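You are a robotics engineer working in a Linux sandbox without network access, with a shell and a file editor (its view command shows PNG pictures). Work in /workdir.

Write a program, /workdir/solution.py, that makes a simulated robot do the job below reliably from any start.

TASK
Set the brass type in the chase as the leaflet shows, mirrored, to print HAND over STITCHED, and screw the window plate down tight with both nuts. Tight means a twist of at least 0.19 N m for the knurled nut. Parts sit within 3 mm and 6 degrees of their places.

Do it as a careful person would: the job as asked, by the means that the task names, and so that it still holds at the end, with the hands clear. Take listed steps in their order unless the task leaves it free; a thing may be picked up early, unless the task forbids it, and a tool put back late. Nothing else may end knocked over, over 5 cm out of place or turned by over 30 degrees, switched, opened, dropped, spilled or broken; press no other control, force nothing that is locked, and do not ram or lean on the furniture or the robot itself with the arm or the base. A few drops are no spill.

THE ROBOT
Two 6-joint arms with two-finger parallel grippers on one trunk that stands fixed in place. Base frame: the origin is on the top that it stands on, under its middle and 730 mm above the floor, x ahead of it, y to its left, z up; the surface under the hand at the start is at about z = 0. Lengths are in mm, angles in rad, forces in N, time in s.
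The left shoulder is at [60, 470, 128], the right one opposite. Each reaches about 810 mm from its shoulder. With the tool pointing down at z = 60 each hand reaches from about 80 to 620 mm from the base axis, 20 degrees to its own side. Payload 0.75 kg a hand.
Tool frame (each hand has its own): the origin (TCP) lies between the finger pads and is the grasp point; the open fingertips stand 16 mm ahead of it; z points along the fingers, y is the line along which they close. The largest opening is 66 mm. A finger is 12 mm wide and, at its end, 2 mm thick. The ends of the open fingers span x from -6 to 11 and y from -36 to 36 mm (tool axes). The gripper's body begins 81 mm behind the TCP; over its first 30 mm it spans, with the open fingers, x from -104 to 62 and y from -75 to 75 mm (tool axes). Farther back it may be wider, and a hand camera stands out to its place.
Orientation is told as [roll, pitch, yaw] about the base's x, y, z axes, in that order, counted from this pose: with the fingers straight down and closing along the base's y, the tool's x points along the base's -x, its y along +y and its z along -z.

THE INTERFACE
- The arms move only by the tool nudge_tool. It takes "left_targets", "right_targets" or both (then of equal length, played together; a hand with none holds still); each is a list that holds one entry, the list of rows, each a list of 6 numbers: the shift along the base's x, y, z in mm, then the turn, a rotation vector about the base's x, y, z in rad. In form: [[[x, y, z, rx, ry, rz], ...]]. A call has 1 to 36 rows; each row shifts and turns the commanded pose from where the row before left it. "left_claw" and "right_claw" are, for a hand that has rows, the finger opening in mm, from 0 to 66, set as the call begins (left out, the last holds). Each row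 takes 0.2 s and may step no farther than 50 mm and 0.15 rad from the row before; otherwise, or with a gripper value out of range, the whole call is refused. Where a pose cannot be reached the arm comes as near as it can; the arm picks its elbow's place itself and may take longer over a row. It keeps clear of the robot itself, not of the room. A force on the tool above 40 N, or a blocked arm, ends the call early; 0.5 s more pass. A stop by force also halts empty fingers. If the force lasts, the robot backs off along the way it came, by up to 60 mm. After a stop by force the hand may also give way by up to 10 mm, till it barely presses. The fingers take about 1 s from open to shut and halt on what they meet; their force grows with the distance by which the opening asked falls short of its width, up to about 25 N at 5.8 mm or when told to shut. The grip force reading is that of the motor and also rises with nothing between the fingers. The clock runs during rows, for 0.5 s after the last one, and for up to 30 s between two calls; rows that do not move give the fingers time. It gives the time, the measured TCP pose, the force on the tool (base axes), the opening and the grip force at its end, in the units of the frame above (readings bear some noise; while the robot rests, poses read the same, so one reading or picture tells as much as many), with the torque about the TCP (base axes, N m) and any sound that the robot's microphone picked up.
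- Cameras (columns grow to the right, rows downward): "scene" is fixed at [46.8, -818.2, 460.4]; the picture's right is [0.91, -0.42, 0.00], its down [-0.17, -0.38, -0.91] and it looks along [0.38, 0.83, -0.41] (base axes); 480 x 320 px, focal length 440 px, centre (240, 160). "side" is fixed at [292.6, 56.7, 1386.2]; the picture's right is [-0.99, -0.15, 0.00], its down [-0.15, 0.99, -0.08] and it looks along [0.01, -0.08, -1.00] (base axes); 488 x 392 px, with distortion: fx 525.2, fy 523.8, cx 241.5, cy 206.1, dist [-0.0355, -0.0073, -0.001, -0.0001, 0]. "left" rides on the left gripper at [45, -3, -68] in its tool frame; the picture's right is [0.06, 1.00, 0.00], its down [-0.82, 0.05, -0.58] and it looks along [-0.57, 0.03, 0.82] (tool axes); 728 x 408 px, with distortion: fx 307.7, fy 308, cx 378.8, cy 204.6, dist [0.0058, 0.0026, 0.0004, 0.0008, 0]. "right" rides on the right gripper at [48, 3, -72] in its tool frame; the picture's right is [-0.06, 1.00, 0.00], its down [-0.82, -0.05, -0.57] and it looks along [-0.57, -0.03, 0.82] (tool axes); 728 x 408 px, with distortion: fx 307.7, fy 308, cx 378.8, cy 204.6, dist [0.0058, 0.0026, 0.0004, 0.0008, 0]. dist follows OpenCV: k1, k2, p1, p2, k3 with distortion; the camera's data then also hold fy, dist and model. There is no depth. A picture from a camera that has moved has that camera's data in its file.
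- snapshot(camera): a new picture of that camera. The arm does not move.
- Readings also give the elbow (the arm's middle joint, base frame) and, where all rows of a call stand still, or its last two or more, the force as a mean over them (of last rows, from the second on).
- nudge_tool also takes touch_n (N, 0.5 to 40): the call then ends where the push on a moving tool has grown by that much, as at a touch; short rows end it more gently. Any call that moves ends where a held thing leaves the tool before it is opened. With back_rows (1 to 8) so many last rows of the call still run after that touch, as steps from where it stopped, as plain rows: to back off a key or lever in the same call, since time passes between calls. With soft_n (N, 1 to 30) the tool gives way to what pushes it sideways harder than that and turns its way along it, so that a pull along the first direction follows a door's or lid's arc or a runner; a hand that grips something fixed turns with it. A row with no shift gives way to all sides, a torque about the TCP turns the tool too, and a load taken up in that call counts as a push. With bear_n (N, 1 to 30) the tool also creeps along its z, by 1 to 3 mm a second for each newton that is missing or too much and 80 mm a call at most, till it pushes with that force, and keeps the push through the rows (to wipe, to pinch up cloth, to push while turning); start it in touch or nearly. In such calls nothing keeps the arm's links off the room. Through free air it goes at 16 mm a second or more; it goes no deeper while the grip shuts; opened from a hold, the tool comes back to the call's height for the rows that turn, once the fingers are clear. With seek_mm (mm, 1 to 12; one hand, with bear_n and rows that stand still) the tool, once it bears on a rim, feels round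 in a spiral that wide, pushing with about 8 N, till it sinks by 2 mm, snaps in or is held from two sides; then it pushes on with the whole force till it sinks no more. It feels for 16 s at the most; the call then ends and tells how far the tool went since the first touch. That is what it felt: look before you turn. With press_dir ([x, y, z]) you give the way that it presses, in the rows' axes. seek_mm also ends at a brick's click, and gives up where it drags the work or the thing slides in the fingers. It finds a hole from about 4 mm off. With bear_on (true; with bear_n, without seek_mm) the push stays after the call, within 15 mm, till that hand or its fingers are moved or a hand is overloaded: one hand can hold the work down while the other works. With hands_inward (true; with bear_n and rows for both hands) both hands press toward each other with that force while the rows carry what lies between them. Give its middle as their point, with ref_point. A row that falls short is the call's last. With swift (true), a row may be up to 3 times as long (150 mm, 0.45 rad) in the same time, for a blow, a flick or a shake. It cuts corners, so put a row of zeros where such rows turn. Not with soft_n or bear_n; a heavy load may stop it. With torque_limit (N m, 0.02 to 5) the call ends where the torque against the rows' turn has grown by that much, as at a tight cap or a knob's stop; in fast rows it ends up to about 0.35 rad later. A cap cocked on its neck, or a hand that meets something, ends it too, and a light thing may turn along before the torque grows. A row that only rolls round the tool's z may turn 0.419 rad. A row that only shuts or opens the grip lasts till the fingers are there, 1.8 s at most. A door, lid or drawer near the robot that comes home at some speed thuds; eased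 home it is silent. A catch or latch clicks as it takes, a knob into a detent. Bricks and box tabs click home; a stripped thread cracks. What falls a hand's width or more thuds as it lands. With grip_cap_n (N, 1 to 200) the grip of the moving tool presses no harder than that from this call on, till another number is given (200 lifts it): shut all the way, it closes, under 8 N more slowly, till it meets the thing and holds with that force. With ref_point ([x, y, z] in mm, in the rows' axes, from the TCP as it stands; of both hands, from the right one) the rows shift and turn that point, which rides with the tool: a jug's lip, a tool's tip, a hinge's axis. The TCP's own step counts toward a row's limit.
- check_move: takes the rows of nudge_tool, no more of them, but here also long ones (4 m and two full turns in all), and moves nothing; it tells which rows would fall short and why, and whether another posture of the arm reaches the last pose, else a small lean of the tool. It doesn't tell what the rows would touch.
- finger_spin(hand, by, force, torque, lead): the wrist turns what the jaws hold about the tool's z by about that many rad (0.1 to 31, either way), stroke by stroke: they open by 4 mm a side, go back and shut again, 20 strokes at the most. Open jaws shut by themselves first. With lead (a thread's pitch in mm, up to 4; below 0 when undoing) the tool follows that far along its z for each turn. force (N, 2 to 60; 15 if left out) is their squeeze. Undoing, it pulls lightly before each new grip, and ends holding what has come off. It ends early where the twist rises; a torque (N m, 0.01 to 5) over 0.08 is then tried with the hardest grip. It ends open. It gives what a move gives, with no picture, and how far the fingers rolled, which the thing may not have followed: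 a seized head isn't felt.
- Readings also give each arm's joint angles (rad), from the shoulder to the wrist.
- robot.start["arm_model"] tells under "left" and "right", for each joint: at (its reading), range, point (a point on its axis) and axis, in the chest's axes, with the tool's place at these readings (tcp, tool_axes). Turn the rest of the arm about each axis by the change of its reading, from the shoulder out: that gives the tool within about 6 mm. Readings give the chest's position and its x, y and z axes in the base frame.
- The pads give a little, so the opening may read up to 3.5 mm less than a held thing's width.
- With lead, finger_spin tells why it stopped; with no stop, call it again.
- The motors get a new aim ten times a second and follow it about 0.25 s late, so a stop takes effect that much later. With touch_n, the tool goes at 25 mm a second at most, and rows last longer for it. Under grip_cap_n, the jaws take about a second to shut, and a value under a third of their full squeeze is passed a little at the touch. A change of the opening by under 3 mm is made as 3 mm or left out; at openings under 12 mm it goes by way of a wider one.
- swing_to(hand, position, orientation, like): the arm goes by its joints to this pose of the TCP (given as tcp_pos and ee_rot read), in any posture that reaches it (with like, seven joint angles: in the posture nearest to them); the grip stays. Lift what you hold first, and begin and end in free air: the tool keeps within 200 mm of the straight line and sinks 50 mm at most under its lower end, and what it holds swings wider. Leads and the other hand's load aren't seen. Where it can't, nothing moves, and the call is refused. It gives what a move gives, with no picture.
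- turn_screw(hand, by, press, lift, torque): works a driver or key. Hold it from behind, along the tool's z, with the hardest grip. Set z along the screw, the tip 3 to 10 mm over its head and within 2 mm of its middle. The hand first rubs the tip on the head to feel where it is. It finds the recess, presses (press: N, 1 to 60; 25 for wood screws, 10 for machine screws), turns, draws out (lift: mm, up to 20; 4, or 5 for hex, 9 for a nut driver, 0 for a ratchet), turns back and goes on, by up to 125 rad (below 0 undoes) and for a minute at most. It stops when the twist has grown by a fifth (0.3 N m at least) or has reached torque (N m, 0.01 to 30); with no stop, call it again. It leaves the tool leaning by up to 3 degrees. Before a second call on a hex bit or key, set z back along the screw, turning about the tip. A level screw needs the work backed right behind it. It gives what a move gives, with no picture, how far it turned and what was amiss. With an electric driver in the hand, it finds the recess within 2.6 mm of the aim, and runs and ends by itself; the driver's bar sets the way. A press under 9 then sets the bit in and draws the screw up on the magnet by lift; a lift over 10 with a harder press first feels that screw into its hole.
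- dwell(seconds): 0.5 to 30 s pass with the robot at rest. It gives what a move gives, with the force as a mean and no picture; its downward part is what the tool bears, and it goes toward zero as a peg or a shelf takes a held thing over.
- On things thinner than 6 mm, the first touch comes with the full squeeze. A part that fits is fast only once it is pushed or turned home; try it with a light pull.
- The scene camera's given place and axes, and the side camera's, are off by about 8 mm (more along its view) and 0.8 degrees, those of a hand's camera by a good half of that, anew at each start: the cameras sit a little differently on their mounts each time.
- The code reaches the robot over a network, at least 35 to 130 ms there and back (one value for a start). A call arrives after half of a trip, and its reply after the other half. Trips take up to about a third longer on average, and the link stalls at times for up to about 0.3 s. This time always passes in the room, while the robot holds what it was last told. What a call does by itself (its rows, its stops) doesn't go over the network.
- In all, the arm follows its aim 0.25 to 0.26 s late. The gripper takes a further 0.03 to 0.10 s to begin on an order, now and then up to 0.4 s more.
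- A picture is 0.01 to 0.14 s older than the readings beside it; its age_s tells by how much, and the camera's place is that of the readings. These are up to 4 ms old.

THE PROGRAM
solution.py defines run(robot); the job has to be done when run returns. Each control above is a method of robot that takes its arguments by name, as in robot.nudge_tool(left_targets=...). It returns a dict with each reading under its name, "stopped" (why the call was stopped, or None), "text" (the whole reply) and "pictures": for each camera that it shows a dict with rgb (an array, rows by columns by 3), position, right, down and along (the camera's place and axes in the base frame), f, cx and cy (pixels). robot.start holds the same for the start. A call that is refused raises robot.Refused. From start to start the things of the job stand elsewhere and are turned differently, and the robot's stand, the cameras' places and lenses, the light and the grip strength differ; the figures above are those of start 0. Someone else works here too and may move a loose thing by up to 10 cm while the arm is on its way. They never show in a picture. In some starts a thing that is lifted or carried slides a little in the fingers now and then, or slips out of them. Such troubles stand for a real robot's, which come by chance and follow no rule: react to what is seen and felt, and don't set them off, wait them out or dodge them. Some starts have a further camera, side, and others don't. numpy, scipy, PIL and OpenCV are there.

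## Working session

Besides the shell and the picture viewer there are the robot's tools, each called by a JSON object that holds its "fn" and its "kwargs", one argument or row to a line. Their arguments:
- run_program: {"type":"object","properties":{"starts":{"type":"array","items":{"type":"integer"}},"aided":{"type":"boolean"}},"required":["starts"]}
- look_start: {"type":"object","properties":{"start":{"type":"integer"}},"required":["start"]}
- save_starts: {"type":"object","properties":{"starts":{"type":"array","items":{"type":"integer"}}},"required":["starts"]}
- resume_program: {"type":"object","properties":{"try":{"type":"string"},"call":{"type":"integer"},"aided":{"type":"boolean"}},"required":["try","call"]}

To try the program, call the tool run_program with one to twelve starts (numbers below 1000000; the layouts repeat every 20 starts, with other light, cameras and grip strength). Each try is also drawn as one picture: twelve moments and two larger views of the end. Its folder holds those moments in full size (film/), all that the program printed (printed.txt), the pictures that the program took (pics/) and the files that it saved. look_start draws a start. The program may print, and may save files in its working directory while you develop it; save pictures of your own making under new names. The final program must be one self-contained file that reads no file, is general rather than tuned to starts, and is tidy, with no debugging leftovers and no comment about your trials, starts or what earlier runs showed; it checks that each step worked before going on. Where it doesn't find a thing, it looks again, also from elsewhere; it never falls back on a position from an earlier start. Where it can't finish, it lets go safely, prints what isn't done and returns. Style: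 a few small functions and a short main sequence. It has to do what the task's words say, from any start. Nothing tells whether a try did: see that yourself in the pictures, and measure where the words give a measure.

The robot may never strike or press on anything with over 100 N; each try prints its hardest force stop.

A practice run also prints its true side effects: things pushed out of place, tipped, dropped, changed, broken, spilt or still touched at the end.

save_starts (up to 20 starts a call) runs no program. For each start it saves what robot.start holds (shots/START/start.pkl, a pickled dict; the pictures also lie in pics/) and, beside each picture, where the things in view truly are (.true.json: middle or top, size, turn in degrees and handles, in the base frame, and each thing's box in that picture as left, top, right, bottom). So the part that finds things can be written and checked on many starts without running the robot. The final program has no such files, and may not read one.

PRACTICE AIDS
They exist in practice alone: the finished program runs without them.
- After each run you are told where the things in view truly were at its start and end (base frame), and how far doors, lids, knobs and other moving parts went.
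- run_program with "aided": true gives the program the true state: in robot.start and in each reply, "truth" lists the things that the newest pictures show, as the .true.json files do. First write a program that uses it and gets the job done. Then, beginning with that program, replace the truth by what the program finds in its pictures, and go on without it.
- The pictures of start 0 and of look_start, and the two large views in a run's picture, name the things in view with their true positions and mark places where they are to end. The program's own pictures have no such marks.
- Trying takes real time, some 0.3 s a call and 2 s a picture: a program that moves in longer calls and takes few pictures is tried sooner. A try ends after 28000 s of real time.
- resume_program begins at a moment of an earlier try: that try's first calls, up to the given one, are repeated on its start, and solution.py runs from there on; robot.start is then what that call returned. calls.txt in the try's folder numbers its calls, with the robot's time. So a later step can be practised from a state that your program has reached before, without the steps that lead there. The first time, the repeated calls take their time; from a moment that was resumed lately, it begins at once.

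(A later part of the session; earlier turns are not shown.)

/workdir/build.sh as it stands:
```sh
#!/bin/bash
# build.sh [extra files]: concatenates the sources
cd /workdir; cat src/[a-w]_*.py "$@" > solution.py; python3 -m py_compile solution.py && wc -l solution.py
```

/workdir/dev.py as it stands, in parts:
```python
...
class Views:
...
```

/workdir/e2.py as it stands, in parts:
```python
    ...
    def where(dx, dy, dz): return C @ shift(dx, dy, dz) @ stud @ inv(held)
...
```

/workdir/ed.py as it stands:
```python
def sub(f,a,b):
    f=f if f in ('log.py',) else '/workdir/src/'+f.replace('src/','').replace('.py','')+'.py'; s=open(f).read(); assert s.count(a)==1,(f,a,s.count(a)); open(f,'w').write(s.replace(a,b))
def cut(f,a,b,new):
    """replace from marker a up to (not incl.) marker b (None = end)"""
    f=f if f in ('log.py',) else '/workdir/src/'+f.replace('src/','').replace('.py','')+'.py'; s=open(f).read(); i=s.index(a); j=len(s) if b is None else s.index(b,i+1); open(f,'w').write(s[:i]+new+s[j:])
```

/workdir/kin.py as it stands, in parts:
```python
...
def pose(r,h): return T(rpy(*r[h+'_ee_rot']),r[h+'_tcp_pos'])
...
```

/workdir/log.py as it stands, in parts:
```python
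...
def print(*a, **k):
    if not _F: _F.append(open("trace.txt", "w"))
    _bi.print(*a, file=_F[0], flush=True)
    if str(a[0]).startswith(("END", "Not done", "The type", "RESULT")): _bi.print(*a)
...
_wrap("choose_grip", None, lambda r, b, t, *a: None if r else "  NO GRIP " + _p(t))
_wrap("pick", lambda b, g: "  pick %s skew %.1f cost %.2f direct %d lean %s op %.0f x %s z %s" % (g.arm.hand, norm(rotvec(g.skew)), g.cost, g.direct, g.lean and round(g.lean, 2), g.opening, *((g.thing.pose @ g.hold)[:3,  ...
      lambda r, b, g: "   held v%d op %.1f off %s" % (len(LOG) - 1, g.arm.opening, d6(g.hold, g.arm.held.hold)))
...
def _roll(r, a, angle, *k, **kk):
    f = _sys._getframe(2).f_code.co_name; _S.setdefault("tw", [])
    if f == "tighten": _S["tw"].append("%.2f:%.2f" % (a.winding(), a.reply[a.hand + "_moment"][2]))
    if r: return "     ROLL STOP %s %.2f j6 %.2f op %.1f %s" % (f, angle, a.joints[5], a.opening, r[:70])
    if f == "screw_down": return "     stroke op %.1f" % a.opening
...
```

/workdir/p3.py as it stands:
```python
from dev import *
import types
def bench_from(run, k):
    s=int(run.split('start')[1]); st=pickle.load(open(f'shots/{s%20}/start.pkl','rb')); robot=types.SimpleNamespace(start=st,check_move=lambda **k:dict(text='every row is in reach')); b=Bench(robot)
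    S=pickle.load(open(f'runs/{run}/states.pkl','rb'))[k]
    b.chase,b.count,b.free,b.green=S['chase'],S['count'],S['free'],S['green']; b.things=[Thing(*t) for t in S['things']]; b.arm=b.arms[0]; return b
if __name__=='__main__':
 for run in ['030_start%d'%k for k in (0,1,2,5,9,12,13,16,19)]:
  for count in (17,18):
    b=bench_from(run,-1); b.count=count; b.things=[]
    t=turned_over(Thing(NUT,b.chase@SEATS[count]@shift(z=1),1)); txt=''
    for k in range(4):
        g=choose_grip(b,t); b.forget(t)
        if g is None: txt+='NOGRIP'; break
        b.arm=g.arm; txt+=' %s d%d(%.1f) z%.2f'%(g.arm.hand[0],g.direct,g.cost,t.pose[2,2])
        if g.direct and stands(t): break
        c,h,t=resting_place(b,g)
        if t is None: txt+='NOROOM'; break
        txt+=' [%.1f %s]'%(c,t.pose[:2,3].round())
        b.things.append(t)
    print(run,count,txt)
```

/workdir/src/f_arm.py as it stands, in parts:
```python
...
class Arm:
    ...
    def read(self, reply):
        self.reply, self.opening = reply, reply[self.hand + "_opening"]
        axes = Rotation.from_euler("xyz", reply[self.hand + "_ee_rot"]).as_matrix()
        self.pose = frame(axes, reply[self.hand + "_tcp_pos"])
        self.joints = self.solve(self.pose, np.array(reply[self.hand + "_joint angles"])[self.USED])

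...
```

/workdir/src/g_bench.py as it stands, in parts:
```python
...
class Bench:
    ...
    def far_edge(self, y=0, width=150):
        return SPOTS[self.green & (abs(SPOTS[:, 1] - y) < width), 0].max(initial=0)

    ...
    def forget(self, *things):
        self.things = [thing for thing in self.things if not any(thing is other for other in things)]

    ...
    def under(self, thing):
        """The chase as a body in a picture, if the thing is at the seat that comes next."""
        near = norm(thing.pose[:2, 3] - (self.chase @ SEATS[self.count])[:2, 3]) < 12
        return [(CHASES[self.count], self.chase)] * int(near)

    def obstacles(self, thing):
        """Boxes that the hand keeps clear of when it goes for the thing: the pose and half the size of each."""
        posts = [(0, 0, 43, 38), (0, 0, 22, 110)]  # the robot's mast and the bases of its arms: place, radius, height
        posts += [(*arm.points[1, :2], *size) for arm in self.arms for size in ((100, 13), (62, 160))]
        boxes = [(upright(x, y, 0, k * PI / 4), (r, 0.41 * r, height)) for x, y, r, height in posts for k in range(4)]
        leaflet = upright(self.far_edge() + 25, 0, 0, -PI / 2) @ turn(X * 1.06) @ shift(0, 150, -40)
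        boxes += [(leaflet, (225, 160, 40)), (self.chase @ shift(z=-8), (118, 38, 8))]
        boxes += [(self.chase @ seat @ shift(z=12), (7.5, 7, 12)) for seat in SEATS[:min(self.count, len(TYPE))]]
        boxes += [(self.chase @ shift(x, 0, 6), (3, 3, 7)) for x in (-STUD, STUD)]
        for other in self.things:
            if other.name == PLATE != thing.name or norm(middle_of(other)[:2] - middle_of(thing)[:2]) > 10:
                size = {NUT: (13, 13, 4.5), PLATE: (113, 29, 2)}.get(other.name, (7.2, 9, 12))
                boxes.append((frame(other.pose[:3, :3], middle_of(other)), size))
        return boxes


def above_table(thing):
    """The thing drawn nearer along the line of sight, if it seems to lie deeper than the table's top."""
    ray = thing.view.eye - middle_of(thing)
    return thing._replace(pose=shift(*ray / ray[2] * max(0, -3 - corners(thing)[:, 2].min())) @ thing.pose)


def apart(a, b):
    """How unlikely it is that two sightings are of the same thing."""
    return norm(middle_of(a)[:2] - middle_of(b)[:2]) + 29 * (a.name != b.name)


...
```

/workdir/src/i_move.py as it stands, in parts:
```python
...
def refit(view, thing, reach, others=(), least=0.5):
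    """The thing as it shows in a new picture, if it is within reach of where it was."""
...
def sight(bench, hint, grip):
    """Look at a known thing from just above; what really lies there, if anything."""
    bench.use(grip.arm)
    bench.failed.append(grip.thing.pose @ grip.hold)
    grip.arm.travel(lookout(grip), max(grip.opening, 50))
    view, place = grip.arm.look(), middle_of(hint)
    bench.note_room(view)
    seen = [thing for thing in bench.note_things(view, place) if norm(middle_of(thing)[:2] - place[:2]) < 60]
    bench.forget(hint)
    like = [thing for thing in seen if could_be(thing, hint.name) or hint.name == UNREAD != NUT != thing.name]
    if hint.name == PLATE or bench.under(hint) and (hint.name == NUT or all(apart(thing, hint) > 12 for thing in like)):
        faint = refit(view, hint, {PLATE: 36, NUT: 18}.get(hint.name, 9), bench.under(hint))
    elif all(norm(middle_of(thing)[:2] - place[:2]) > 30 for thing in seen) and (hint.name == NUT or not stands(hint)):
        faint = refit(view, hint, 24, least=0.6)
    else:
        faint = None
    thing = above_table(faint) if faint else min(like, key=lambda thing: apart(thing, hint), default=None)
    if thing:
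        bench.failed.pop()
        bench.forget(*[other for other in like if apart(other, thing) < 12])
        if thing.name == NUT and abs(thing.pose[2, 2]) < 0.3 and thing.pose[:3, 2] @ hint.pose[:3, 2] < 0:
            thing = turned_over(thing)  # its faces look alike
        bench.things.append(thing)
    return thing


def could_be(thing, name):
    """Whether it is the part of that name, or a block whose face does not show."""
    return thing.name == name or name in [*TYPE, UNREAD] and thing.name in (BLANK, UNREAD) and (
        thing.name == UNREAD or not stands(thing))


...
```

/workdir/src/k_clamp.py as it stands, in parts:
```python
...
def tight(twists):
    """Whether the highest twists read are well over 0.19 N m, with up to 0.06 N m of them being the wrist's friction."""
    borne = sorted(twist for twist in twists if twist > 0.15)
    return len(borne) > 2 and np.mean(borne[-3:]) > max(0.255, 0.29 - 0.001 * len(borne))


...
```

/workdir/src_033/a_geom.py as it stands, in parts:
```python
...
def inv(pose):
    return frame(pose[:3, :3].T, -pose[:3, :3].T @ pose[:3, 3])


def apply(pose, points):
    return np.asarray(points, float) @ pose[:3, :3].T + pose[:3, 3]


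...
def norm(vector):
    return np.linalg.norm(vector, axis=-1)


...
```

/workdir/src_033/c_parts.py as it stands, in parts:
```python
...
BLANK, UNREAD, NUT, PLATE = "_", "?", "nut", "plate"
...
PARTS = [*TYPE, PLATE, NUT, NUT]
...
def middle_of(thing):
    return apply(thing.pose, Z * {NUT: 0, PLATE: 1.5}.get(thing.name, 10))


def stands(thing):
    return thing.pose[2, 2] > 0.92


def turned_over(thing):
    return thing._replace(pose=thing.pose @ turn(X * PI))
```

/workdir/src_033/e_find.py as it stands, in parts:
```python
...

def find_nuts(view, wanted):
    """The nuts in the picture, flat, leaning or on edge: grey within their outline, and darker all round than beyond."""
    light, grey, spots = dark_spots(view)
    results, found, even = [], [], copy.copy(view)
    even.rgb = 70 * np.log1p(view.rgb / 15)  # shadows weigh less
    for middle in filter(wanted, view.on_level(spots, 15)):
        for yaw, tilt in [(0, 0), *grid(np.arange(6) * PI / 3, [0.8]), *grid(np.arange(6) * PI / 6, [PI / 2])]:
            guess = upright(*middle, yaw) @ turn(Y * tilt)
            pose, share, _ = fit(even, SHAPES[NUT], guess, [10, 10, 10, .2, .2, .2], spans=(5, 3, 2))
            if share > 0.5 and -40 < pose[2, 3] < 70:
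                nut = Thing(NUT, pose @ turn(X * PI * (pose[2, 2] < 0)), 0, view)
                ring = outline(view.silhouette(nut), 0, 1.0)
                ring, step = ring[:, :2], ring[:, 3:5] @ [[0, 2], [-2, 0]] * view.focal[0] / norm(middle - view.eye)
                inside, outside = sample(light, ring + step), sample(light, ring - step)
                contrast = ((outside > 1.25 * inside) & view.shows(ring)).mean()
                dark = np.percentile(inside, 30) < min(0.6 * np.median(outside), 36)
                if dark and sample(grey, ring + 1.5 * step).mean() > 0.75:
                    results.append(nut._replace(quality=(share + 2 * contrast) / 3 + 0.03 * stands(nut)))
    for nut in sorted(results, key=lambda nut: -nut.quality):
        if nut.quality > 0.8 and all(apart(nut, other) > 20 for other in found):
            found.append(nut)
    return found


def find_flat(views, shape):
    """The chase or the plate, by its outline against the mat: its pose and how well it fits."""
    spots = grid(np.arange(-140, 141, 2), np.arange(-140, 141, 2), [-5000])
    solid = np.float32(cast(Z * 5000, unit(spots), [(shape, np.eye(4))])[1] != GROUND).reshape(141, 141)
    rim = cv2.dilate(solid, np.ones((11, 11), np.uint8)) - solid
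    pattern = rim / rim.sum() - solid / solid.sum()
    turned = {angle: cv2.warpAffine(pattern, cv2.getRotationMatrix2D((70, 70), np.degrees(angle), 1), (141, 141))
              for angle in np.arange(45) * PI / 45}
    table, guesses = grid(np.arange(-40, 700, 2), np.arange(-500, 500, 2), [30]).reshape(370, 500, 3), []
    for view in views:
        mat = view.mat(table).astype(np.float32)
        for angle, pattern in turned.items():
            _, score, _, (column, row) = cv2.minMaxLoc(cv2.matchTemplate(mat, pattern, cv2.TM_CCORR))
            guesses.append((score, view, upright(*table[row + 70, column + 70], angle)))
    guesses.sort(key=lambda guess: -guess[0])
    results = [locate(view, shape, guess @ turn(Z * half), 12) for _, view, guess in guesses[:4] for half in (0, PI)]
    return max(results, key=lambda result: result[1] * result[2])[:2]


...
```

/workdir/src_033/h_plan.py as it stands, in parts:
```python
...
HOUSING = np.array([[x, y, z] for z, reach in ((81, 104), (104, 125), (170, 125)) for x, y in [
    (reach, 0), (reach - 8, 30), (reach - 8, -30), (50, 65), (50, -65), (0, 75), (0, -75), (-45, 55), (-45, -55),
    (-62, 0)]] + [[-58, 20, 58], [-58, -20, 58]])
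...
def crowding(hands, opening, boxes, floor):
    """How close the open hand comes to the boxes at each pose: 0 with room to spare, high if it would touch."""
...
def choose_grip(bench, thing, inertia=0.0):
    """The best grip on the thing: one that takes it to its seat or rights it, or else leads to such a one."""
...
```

View /workdir/view/a.png

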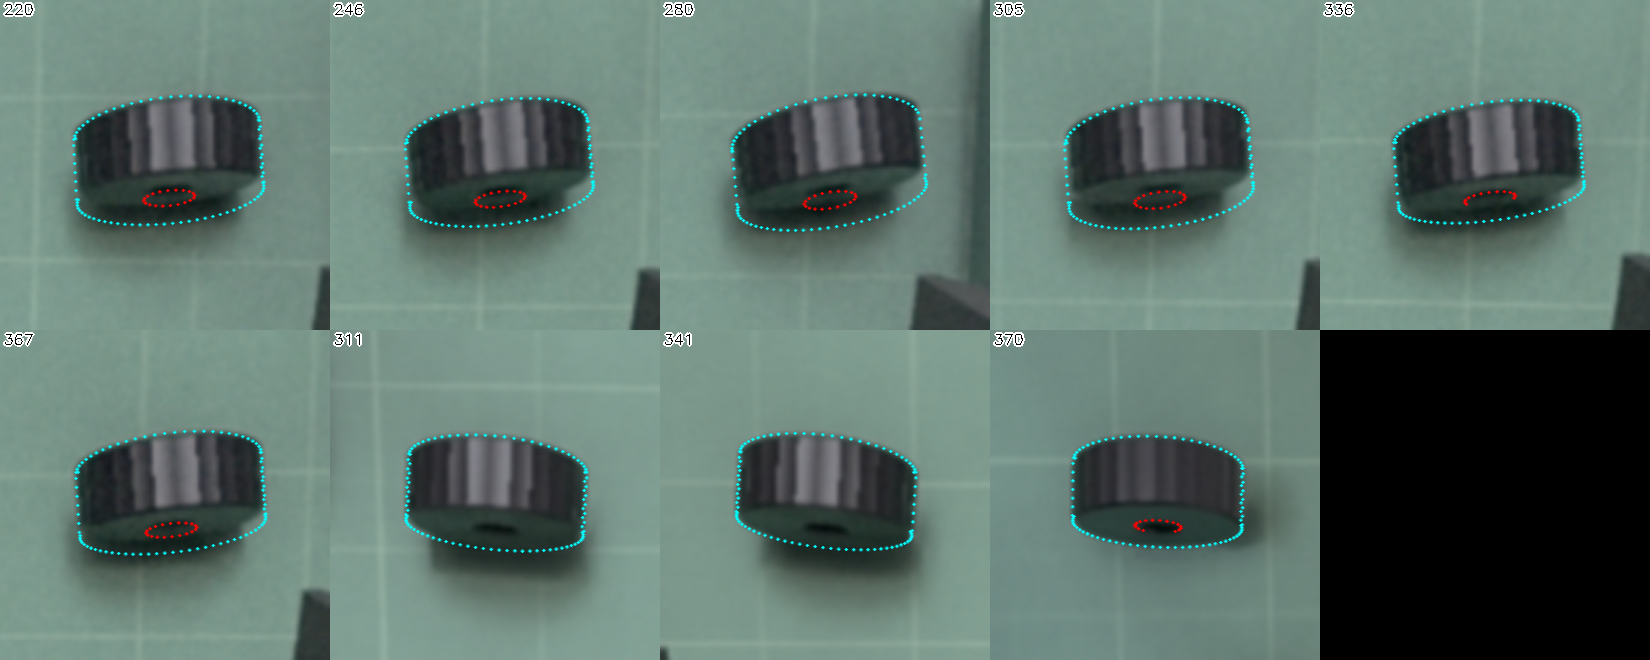

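```bash
cd /workdir && cat n4.py | head -40; cat > /tmp/c.py <<'E'
from dev import *
import inspect
src=open('src/e_find.py').read(); i=src.index('def find_nuts'); j=src.index('def find_flat')
exec(src[i:j].replace('def find_nuts','def cands').replace('    for nut in sorted(results','    return results\n    for nut in sorted(results'))
cases=[('033_start14',i,p) for i,p in ((220,(320,-120,90)),(246,(340,-140,-90)),(280,(320,-120,90)),(305,(340,-140,-90)),(221,(320,-120,90)),(247,(340,-140,89)))]+[('033_start7',i,p) for i,p in ((311,(300,200,-90)),(341,(260,220,-90)),(342,(260,220,0)),(344,(260,220,0)))]
VV={}
for run,i,(x,y,h) in cases:
    V=VV.setdefault(run,Views(run)); v=V[i]
    r=sorted(cands(v,lambda p:norm(p[:2]-(x,y))<60),key=lambda t:-t.quality)
    print(run,i,' '.join('%.2f:%.2f'%(t.pose[2,2],t.quality) for t in r[:12]))
E
./py /tmp/c.py; grep -h "sight.*nut~" runs/033_start{2,3,5,12,13,16}/trace.txt runs/030_start{1,9}/trace.txt | grep -v "~-1.0" | cut -c1-120 | head -50
```

```text
from n2 import *
import sys
info=pickle.load(open('spots.pkl','rb'))
POS=[20,24,62,78,83,87,128,133,146,158,166,168,170,171,173,176,182,193,202,227,228,232,237,239,251,272,281,307,401,403,410,414,415,418,419,423,438,443,447,451,454,462,468,473,476,482,485,498,508,511,516,519,522,525,529,535]
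if len(sys.argv)>1: exec(open(sys.argv[1]).read())
ims=[];miss=[];extra=[];t=time.process_time();n=0
for r,i,view in all_views():
    mine=[k for k in POS if info[k][:2]==(r,i)]
    if (r=='0092' and i>40 or i%2) and not mine: continue
    found=find_nuts(view,lambda p: 40<p[0]<500); n+=1
    for k in mine:
        px=view.project(info[k][2]); sc=view.focal[0]/((info[k][2]-view.eye)@view.pose[:3,2])
        hit=[f for f in found if norm(view.project(f.pose[:3,3])-px)<14*sc]
        found=[f for f in found if not any(f is h for h in hit)]
        b=np.r_[px-22*sc,px+22*sc].astype(int)
        im=draw(view,[(SHAPES[NUT],h.pose) for h in hit],b,120/(b[2]-b[0]))
        ims.append(label(cv2.resize(im,(120,120)),'%d %s'%(k,'%.2f %.1f'%(hit[0].quality,hit[0].pose[2,2]) if hit else 'MISS')))
        if not hit: miss.append(k)
    for f in found:
        px=view.project(f.pose[:3,3]); sc=view.focal[0]/((f.pose[:3,3]-view.eye)@view.pose[:3,2]); b=np.r_[px-22*sc,px+22*sc].astype(int)
        extra.append(label(cv2.resize(draw(view,[(SHAPES[NUT],f.pose)],b,120/(b[2]-b[0])),(120,120)),'X%.2f %d %d'%(f.quality,f.pose[0,3],f.pose[2,3])))
print('miss',len(miss),miss,'extra',len(extra),'cpu/view',(time.process_time()-t)/n)
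sheet(ims+extra,12)
033_start14 220 0.55:0.89 0.10:0.86 0.57:0.85 0.19:0.75
033_start14 246 0.55:0.89 0.09:0.87
033_start14 280 0.54:0.85
033_start14 305 0.57:0.87 0.25:0.76 0.01:0.71
033_start14 221 0.03:0.89
033_start14 247 0.18:0.99 0.14:0.98 0.06:0.94
033_start7 311 0.67:0.87 0.68:0.86 0.04:0.75
033_start7 341 0.66:0.86 0.21:0.84 0.01:0.76
033_start7 342 0.43:0.85 0.04:0.83
033_start7 344 0.02:0.93 0.03:0.90 0.70:0.89 0.99:0.87 0.30:0.87 0.66:0.85
  sight v195 nut~0.1 [ 126 -314    5  -94] 0.98 -> None
  sight v196 nut~0.6 [  83  334    7 -180] 0.98 -> nut~0.6 [ 86 342  12 177] 0.96
  sight v202 nut~0.0 [320  80  28 -68] 1.00 -> nut~0.0 [324  87  22 161] 0.99
  sight v244 nut~0.0 [ 129 -312    9  139] 0.87 -> nut~0.0 [ 132 -321   10   72] 0.98
  sight v266 nut~-0.0 [320 160  28  60] 1.00 -> nut~0.0 [315 154  32 134] 0.69
  sight v220 nut~0.1 [ 124 -245    9  173] 0.96 -> nut~0.0 [ 127 -250   10  146] 0.96
  sight v219 nut [ 74 225  10  -1] 0.93 -> nut~0.0 [ 69 241  10 112] 0.87
  sight v220 nut~0.0 [ 69 241  10 112] 0.87 -> nut~0.0 [ 70 250  10 109] 0.97
  sight v261 nut~0.6 [ 86 -14  12 174] 0.93 -> nut~0.7 [ 85 -11  13 179] 0.92
  sight v212 nut~0.1 [ 96 -40   3 -49] 0.96 -> nut~0.0 [ 95 -37  10 -94] 0.93
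  sight v235 nut~0.0 [ 300 -140   28  -91] 1.00 -> nut~0.6 [ 308 -152   20 -174] 0.88
  sight v236 nut~0.6 [ 308 -152   20 -174] 0.88 -> nut~-0.1 [ 308 -143   29  -43] 0.98
  sight v259 nut~0.0 [ 260 -140   28  120] 1.00 -> nut~0.2 [ 274 -151   22   44] 0.86
  sight v251 nut~0.0 [ 240 -100   28  -60] 1.00 -> nut~0.2 [ 261 -110   18   39] 0.87
  sight v279 nut~0.7 [ 91 352  13 177] 0.97 -> nut~0.6 [115 349  19 177] 0.97
  sight v286 nut~0.0 [200 240  28  19] 1.00 -> nut~-0.0 [209 248  35  27] 0.99
  sight v321 nut~0.1 [214  39   3  44] 0.98 -> nut~0.0 [195  31  13  19] 0.93
  sight v345 nut~0.0 [440 200  28 121] 1.00 -> nut~0.2 [431 224  18  66] 0.89
  sight v350 nut~0.2 [431 224  18  66] 0.89 -> nut~0.0 [434 223  20  30] 0.88
  sight v250 nut~0.0 [ 234 -351    6  -87] 0.98 -> nut~0.5 [ 228 -353   10  -45] 0.94
  sight v251 nut~0.5 [ 228 -353   10  -45] 0.94 -> nut~0.5 [ 235 -360   10  -47] 0.69
  sight v257 nut~0.5 [ 235 -360   10  -47] 0.69 -> None
  sight v259 nut~0.5 [ 237 -351    5 -135] 0.99 -> nut~0.5 [ 236 -361   12 -141] 0.97
```

```bash
cd /workdir && cat > /tmp/e.py <<'E'
from ed import *
cut('i_move','    if hint.name == PLATE or bench.under(hint) and','def could_be','''    stood = on_rim(hint) and hint.view is None and not any(map(stands, like))  # put there, so it only seems to lean
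    if hint.name == PLATE or bench.under(hint) and (hint.name == NUT or all(apart(thing, hint) > 12 for thing in like)):
        faint = refit(view, hint, {PLATE: 36, NUT: 18}.get(hint.name, 9), bench.under(hint))
    elif stood or all(norm(middle_of(thing)[:2] - place[:2]) > 30 for thing in seen) and (hint.name == NUT or not stands(hint)):
        faint = refit(view, hint, 24, least=0.5 if stood else 0.6)
    else:
        faint = None
    thing = above_table(faint) if faint else min(like, key=lambda thing: apart(thing, hint), default=None)
    if thing:
        bench.failed.pop()
        bench.forget(*[other for other in like if apart(other, thing) < 12])
        if on_rim(thing) and thing.pose[:3, 2] @ hint.pose[:3, 2] < 0:
            thing = turned_over(thing)  # its faces look alike
        thing = thing._replace(view=None, quality=1) if stood else thing
        bench.things.append(thing)
    return thing


''')
sub('c_parts','''def turned_over''','''def on_rim(thing):
    return thing.name == NUT and abs(thing.pose[2, 2]) < 0.3


def turned_over''')
E
./py /tmp/e.py && ./build.sh log.py && cat > /tmp/c.py <<'E'
from p3 import *
# planner check with the board as an obstacle
for run in ['033_start11','033_start16','033_start13','033_start15']:
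    b=bench_from(run,0); print(run,'edge',b.far_edge())
    for t in b.things:
        if middle_of(t)[0]>b.far_edge()-110 and abs(middle_of(t)[1])<300 and t.name!=PLATE:
            b.count=PARTS.index(t.name) if t.name in PARTS else 0
            g=choose_grip(b,t)
            h=g.thing.pose@g.hold
            print('  ',t.name,middle_of(t).round(),'z%.1f'%t.pose[2,2],g.arm.hand,'cost %.2f'%g.cost,g.direct,'x',h[:3,0].round(1),'z',h[:3,2].round(1),'board',crowding(h[None],g.opening,b.obstacles(t)[20:21],0))
E
./py /tmp/c.py
```

```text
1817 solution.py
033_start11 edge 420.0
   D [376. 197.  27.] z1.0 left cost 0.09 True x [-0.2 -1.   0. ] z [-0.1  0.   1. ] board [0.]
   D [391.  71.  30.] z1.0 left cost 0.16 True x [-0.9  0.3 -0.1] z [-0.1  0.   1. ] board [0.]
   H [333. 257.  19.] z1.0 left cost 0.17 True x [ 0.1 -1.   0. ] z [-0.  0.  1.] board [0.]
   I [358. 110.  24.] z1.0 left cost 0.04 True x [ 0.6 -0.8  0.1] z [-0.1  0.   1. ] board [0.]
   T [ 371. -297.   25.] z1.0 right cost 0.23 True x [ 0.8  0.5 -0. ] z [0. 0. 1.] board [0.]
   N [ 364. -231.   24.] z1.0 right cost 0.22 True x [ 0.  1. -0.] z [-0.  0.  1.] board [0.]
   S [323. -42.  21.] z1.0 right cost 0.22 True x [ 0.9  0.4 -0. ] z [ 0. -0.  1.] board [0.]
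   _ [ 330. -208.   16.] z1.0 right cost 0.23 True x [-0.4  0.9 -0. ] z [-0.  0.  1.] board [0.]
033_start16 edge 520.0
   * [ 430. -254.   24.] z1.0 right cost 5.96 True x [0.9 0.4 0.2] z [-0.2 -0.1  1. ] board [0.]
   S [ 473. -130.   24.] z1.0 right cost 0.43 True x [ 0.7 -0.7 -0.1] z [ 0.1 -0.1  1. ] board [0.]
   _ [ 430. -131.   20.] z1.0 right cost 0.45 True x [ 0.9  0.4 -0.2] z [0.1 0.1 1. ] board [0.]
   ? [ 437. -245.   15.] z-1.0 right cost 5.87 True x [ 0.8  0.5 -0.2] z [0.2 0.  1. ] board [0.]
033_start13 edge 400.0
   D [363. 248.  19.] z1.0 left cost 0.10 True x [ 0.6  0.8 -0. ] z [ 0.1 -0.   1. ] board [0.]
   D [349.  75.  20.] z1.0 left cost 0.09 True x [ 0.9  0.4 -0. ] z [ 0. -0.  1.] board [0.]
   _ [363. 130.  16.] z1.0 left cost 0.09 True x [-0.3 -0.9 -0. ] z [ 0.1 -0.   1. ] board [0.]
   T [ 364. -221.   18.] z1.0 right cost 0.29 True x [1.  0.3 0. ] z [-0.  0.  1.] board [0.]
   _ [ 387. -154.   21.] z1.0 right cost 0.33 True x [ 0.2  1.  -0. ] z [-0.1  0.   1. ] board [0.]
   N [391. -44.  24.] z1.0 left cost 0.44 True x [ 0.9 -0.2  0.4] z [-0.4  0.1  0.9] board [0.]
033_start15 edge 520.0
   H [482. 227.  22.] z1.0 left cost 0.18 True x [ 0.5 -0.9  0. ] z [-0. -0.  1.] board [0.]
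   ? [481.  98.  13.] z-1.0 left cost 1.40 True x [-0.4  0.7 -0.5] z [-0.3  0.4  0.9] board [0.]
   D [421. 139.  25.] z1.0 left cost 0.28 True x [ 1.  -0.1  0. ] z [-0. -0.  1.] board [0.]
   I [432.  38.  26.] z1.0 left cost 0.36 True x [0.9 0.4 0. ] z [-0.  0.  1.] board [0.]
   H [487.  90.  24.] z1.0 left cost 0.36 True x [0.8 0.5 0. ] z [-0.1  0.   1. ] board [0.]
   _ [479. 223.  14.] z-0.1 left cost 3.14 False x [ 0.5 -0.9 -0. ] z [0.1 0.1 1. ] board [0.]
   T [ 447. -266.   28.] z1.0 right cost 0.31 True x [1.  0.2 0.2] z [-0.2 -0.   1. ] board [0.]
   S [ 453. -223.   25.] z1.0 right cost 0.56 True x [-0.3 -0.9  0.1] z [0.  0.2 1. ] board [0.]
   N [421. -20.  25.] z1.0 right cost 0.34 True x [ 0.9 -0.4  0. ] z [-0. -0.  1.] board [0.]
   _ [478. -20.  22.] z1.0 right cost 0.41 True x [0.9 0.4 0.2] z [-0.2 -0.1  1. ] board [0.]
   ? [ 435. -159.   16.] z-0.2 right cost 5.03 True x [-0.8  0.2 -0.5] z [-0.5  0.2  0.8] board [0.]
   _ [ 452. -169.   15.] z-0.2 right cost 7.84 False x [ 0.3 -0.9 -0. ] z [0.2 0.1 1. ] board [0.]
```

```bash
cd /workdir && cat > /tmp/c.py <<'E'
from p3 import *
for d in sorted(glob.glob('runs/033_start*')):
    run=d[5:]; b=bench_from(run,0); L=pickle.load(open(d+'/log.pkl','rb'))
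    pose,size=b.obstacles(b.things[0])[24]
    assert size[0]==225,size
    g=[]
    for i,l in enumerate(L):
        p=apply(inv(pose),apply(l['hand'],HOUSING)); e=(abs(p)-size); d_=np.where((e<0).all(1),e.max(1),norm(np.maximum(e,0)))
        g.append((round(d_.min()),i,l['tag']))
    print(run,b.far_edge(),sorted(g)[:7])
E
./py /tmp/c.py
```

```text
033_start10 420.0 [(49, 49, 'pick'), (49, 152, 'pick'), (52, 133, 'pick'), (53, 29, 'pick'), (53, 39, 'pick'), (53, 134, 'pick'), (54, 30, 'pick')]
033_start11 420.0 [(-20, 69, 'pick'), (-20, 70, 'sight'), (-19, 68, 'sight'), (-8, 380, 'sight'), (-6, 258, 'pick'), (1, 381, 'pick'), (2, 383, 'pick')]
033_start12 400.0 [(-12, 229, 'sight'), (-11, 253, 'sight'), (-10, 235, 'sight'), (0, 55, 'pick'), (10, 54, 'pick'), (19, 261, 'pick'), (22, 260, 'pick')]
033_start13 400.0 [(-19, 95, 'pick'), (-9, 94, 'pick'), (-7, 93, 'pick'), (-6, 264, 'pick'), (-5, 263, 'pick'), (1, 262, 'pick'), (4, 261, 'pick')]
033_start14 500.0 [(2, 181, 'sight'), (35, 183, 'pick'), (41, 246, 'sight'), (41, 336, 'sight'), (41, 367, 'sight'), (42, 114, 'pick'), (42, 115, 'pick')]
033_start15 520.0 [(27, 40, 'pick'), (36, 39, 'pick'), (40, 143, 'pick'), (43, 173, 'pick'), (43, 174, 'pick'), (46, 142, 'pick'), (46, 180, 'pick')]
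033_start16 520.0 [(9, 439, 'surround_nut'), (10, 117, 'pick'), (10, 118, 'pick'), (15, 441, 'surround_nut'), (16, 440, 'surround_nut'), (17, 437, 'surround_nut'), (17, 438, 'surround_nut')]
033_start17 380.0 [(-40, 80, 'pick'), (-40, 102, 'sight'), (-40, 105, 'pick'), (-39, 79, 'sight'), (-39, 104, 'pick'), (-38, 81, 'pick'), (-36, 103, 'pick')]
033_start2 400.0 [(-22, 161, 'pick'), (-22, 162, 'pick'), (-22, 163, 'pick'), (-20, 160, 'pick'), (-18, 159, 'pick'), (-17, 158, 'pick'), (-12, 157, 'sight')]
033_start3 460.0 [(9, 117, 'pick'), (10, 119, 'pick'), (12, 118, 'pick'), (17, 116, 'pick'), (24, 115, 'pick'), (40, 128, 'pick'), (41, 130, 'pick')]
033_start5 400.0 [(-34, 169, 'pick'), (-34, 170, 'pick'), (-34, 171, 'pick'), (-26, 168, 'sight'), (-16, 90, 'pick'), (-16, 91, 'pick'), (-16, 92, 'pick')]
033_start7 400.0 [(-34, 113, 'pick'), (-30, 111, 'pick'), (-30, 112, 'pick'), (-26, 110, 'sight'), (-16, 51, 'pick'), (-16, 52, 'pick'), (-16, 53, 'pick')]
```

```bash
cd /workdir && sed -i 's/self.far_edge() + 25, 0, 0/self.far_edge() + 33, 0, 0/' src/g_bench.py && ./build.sh log.py && cat > /tmp/c.py <<'E'
from dev import *
print(tight([.28,.31,.25,.25]),tight([.28,.31,.25,.25,.29]),tight([]),tight([.4,.1]))
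E
./py /tmp/c.py
```

```text
1817 solution.py
False True False False
```

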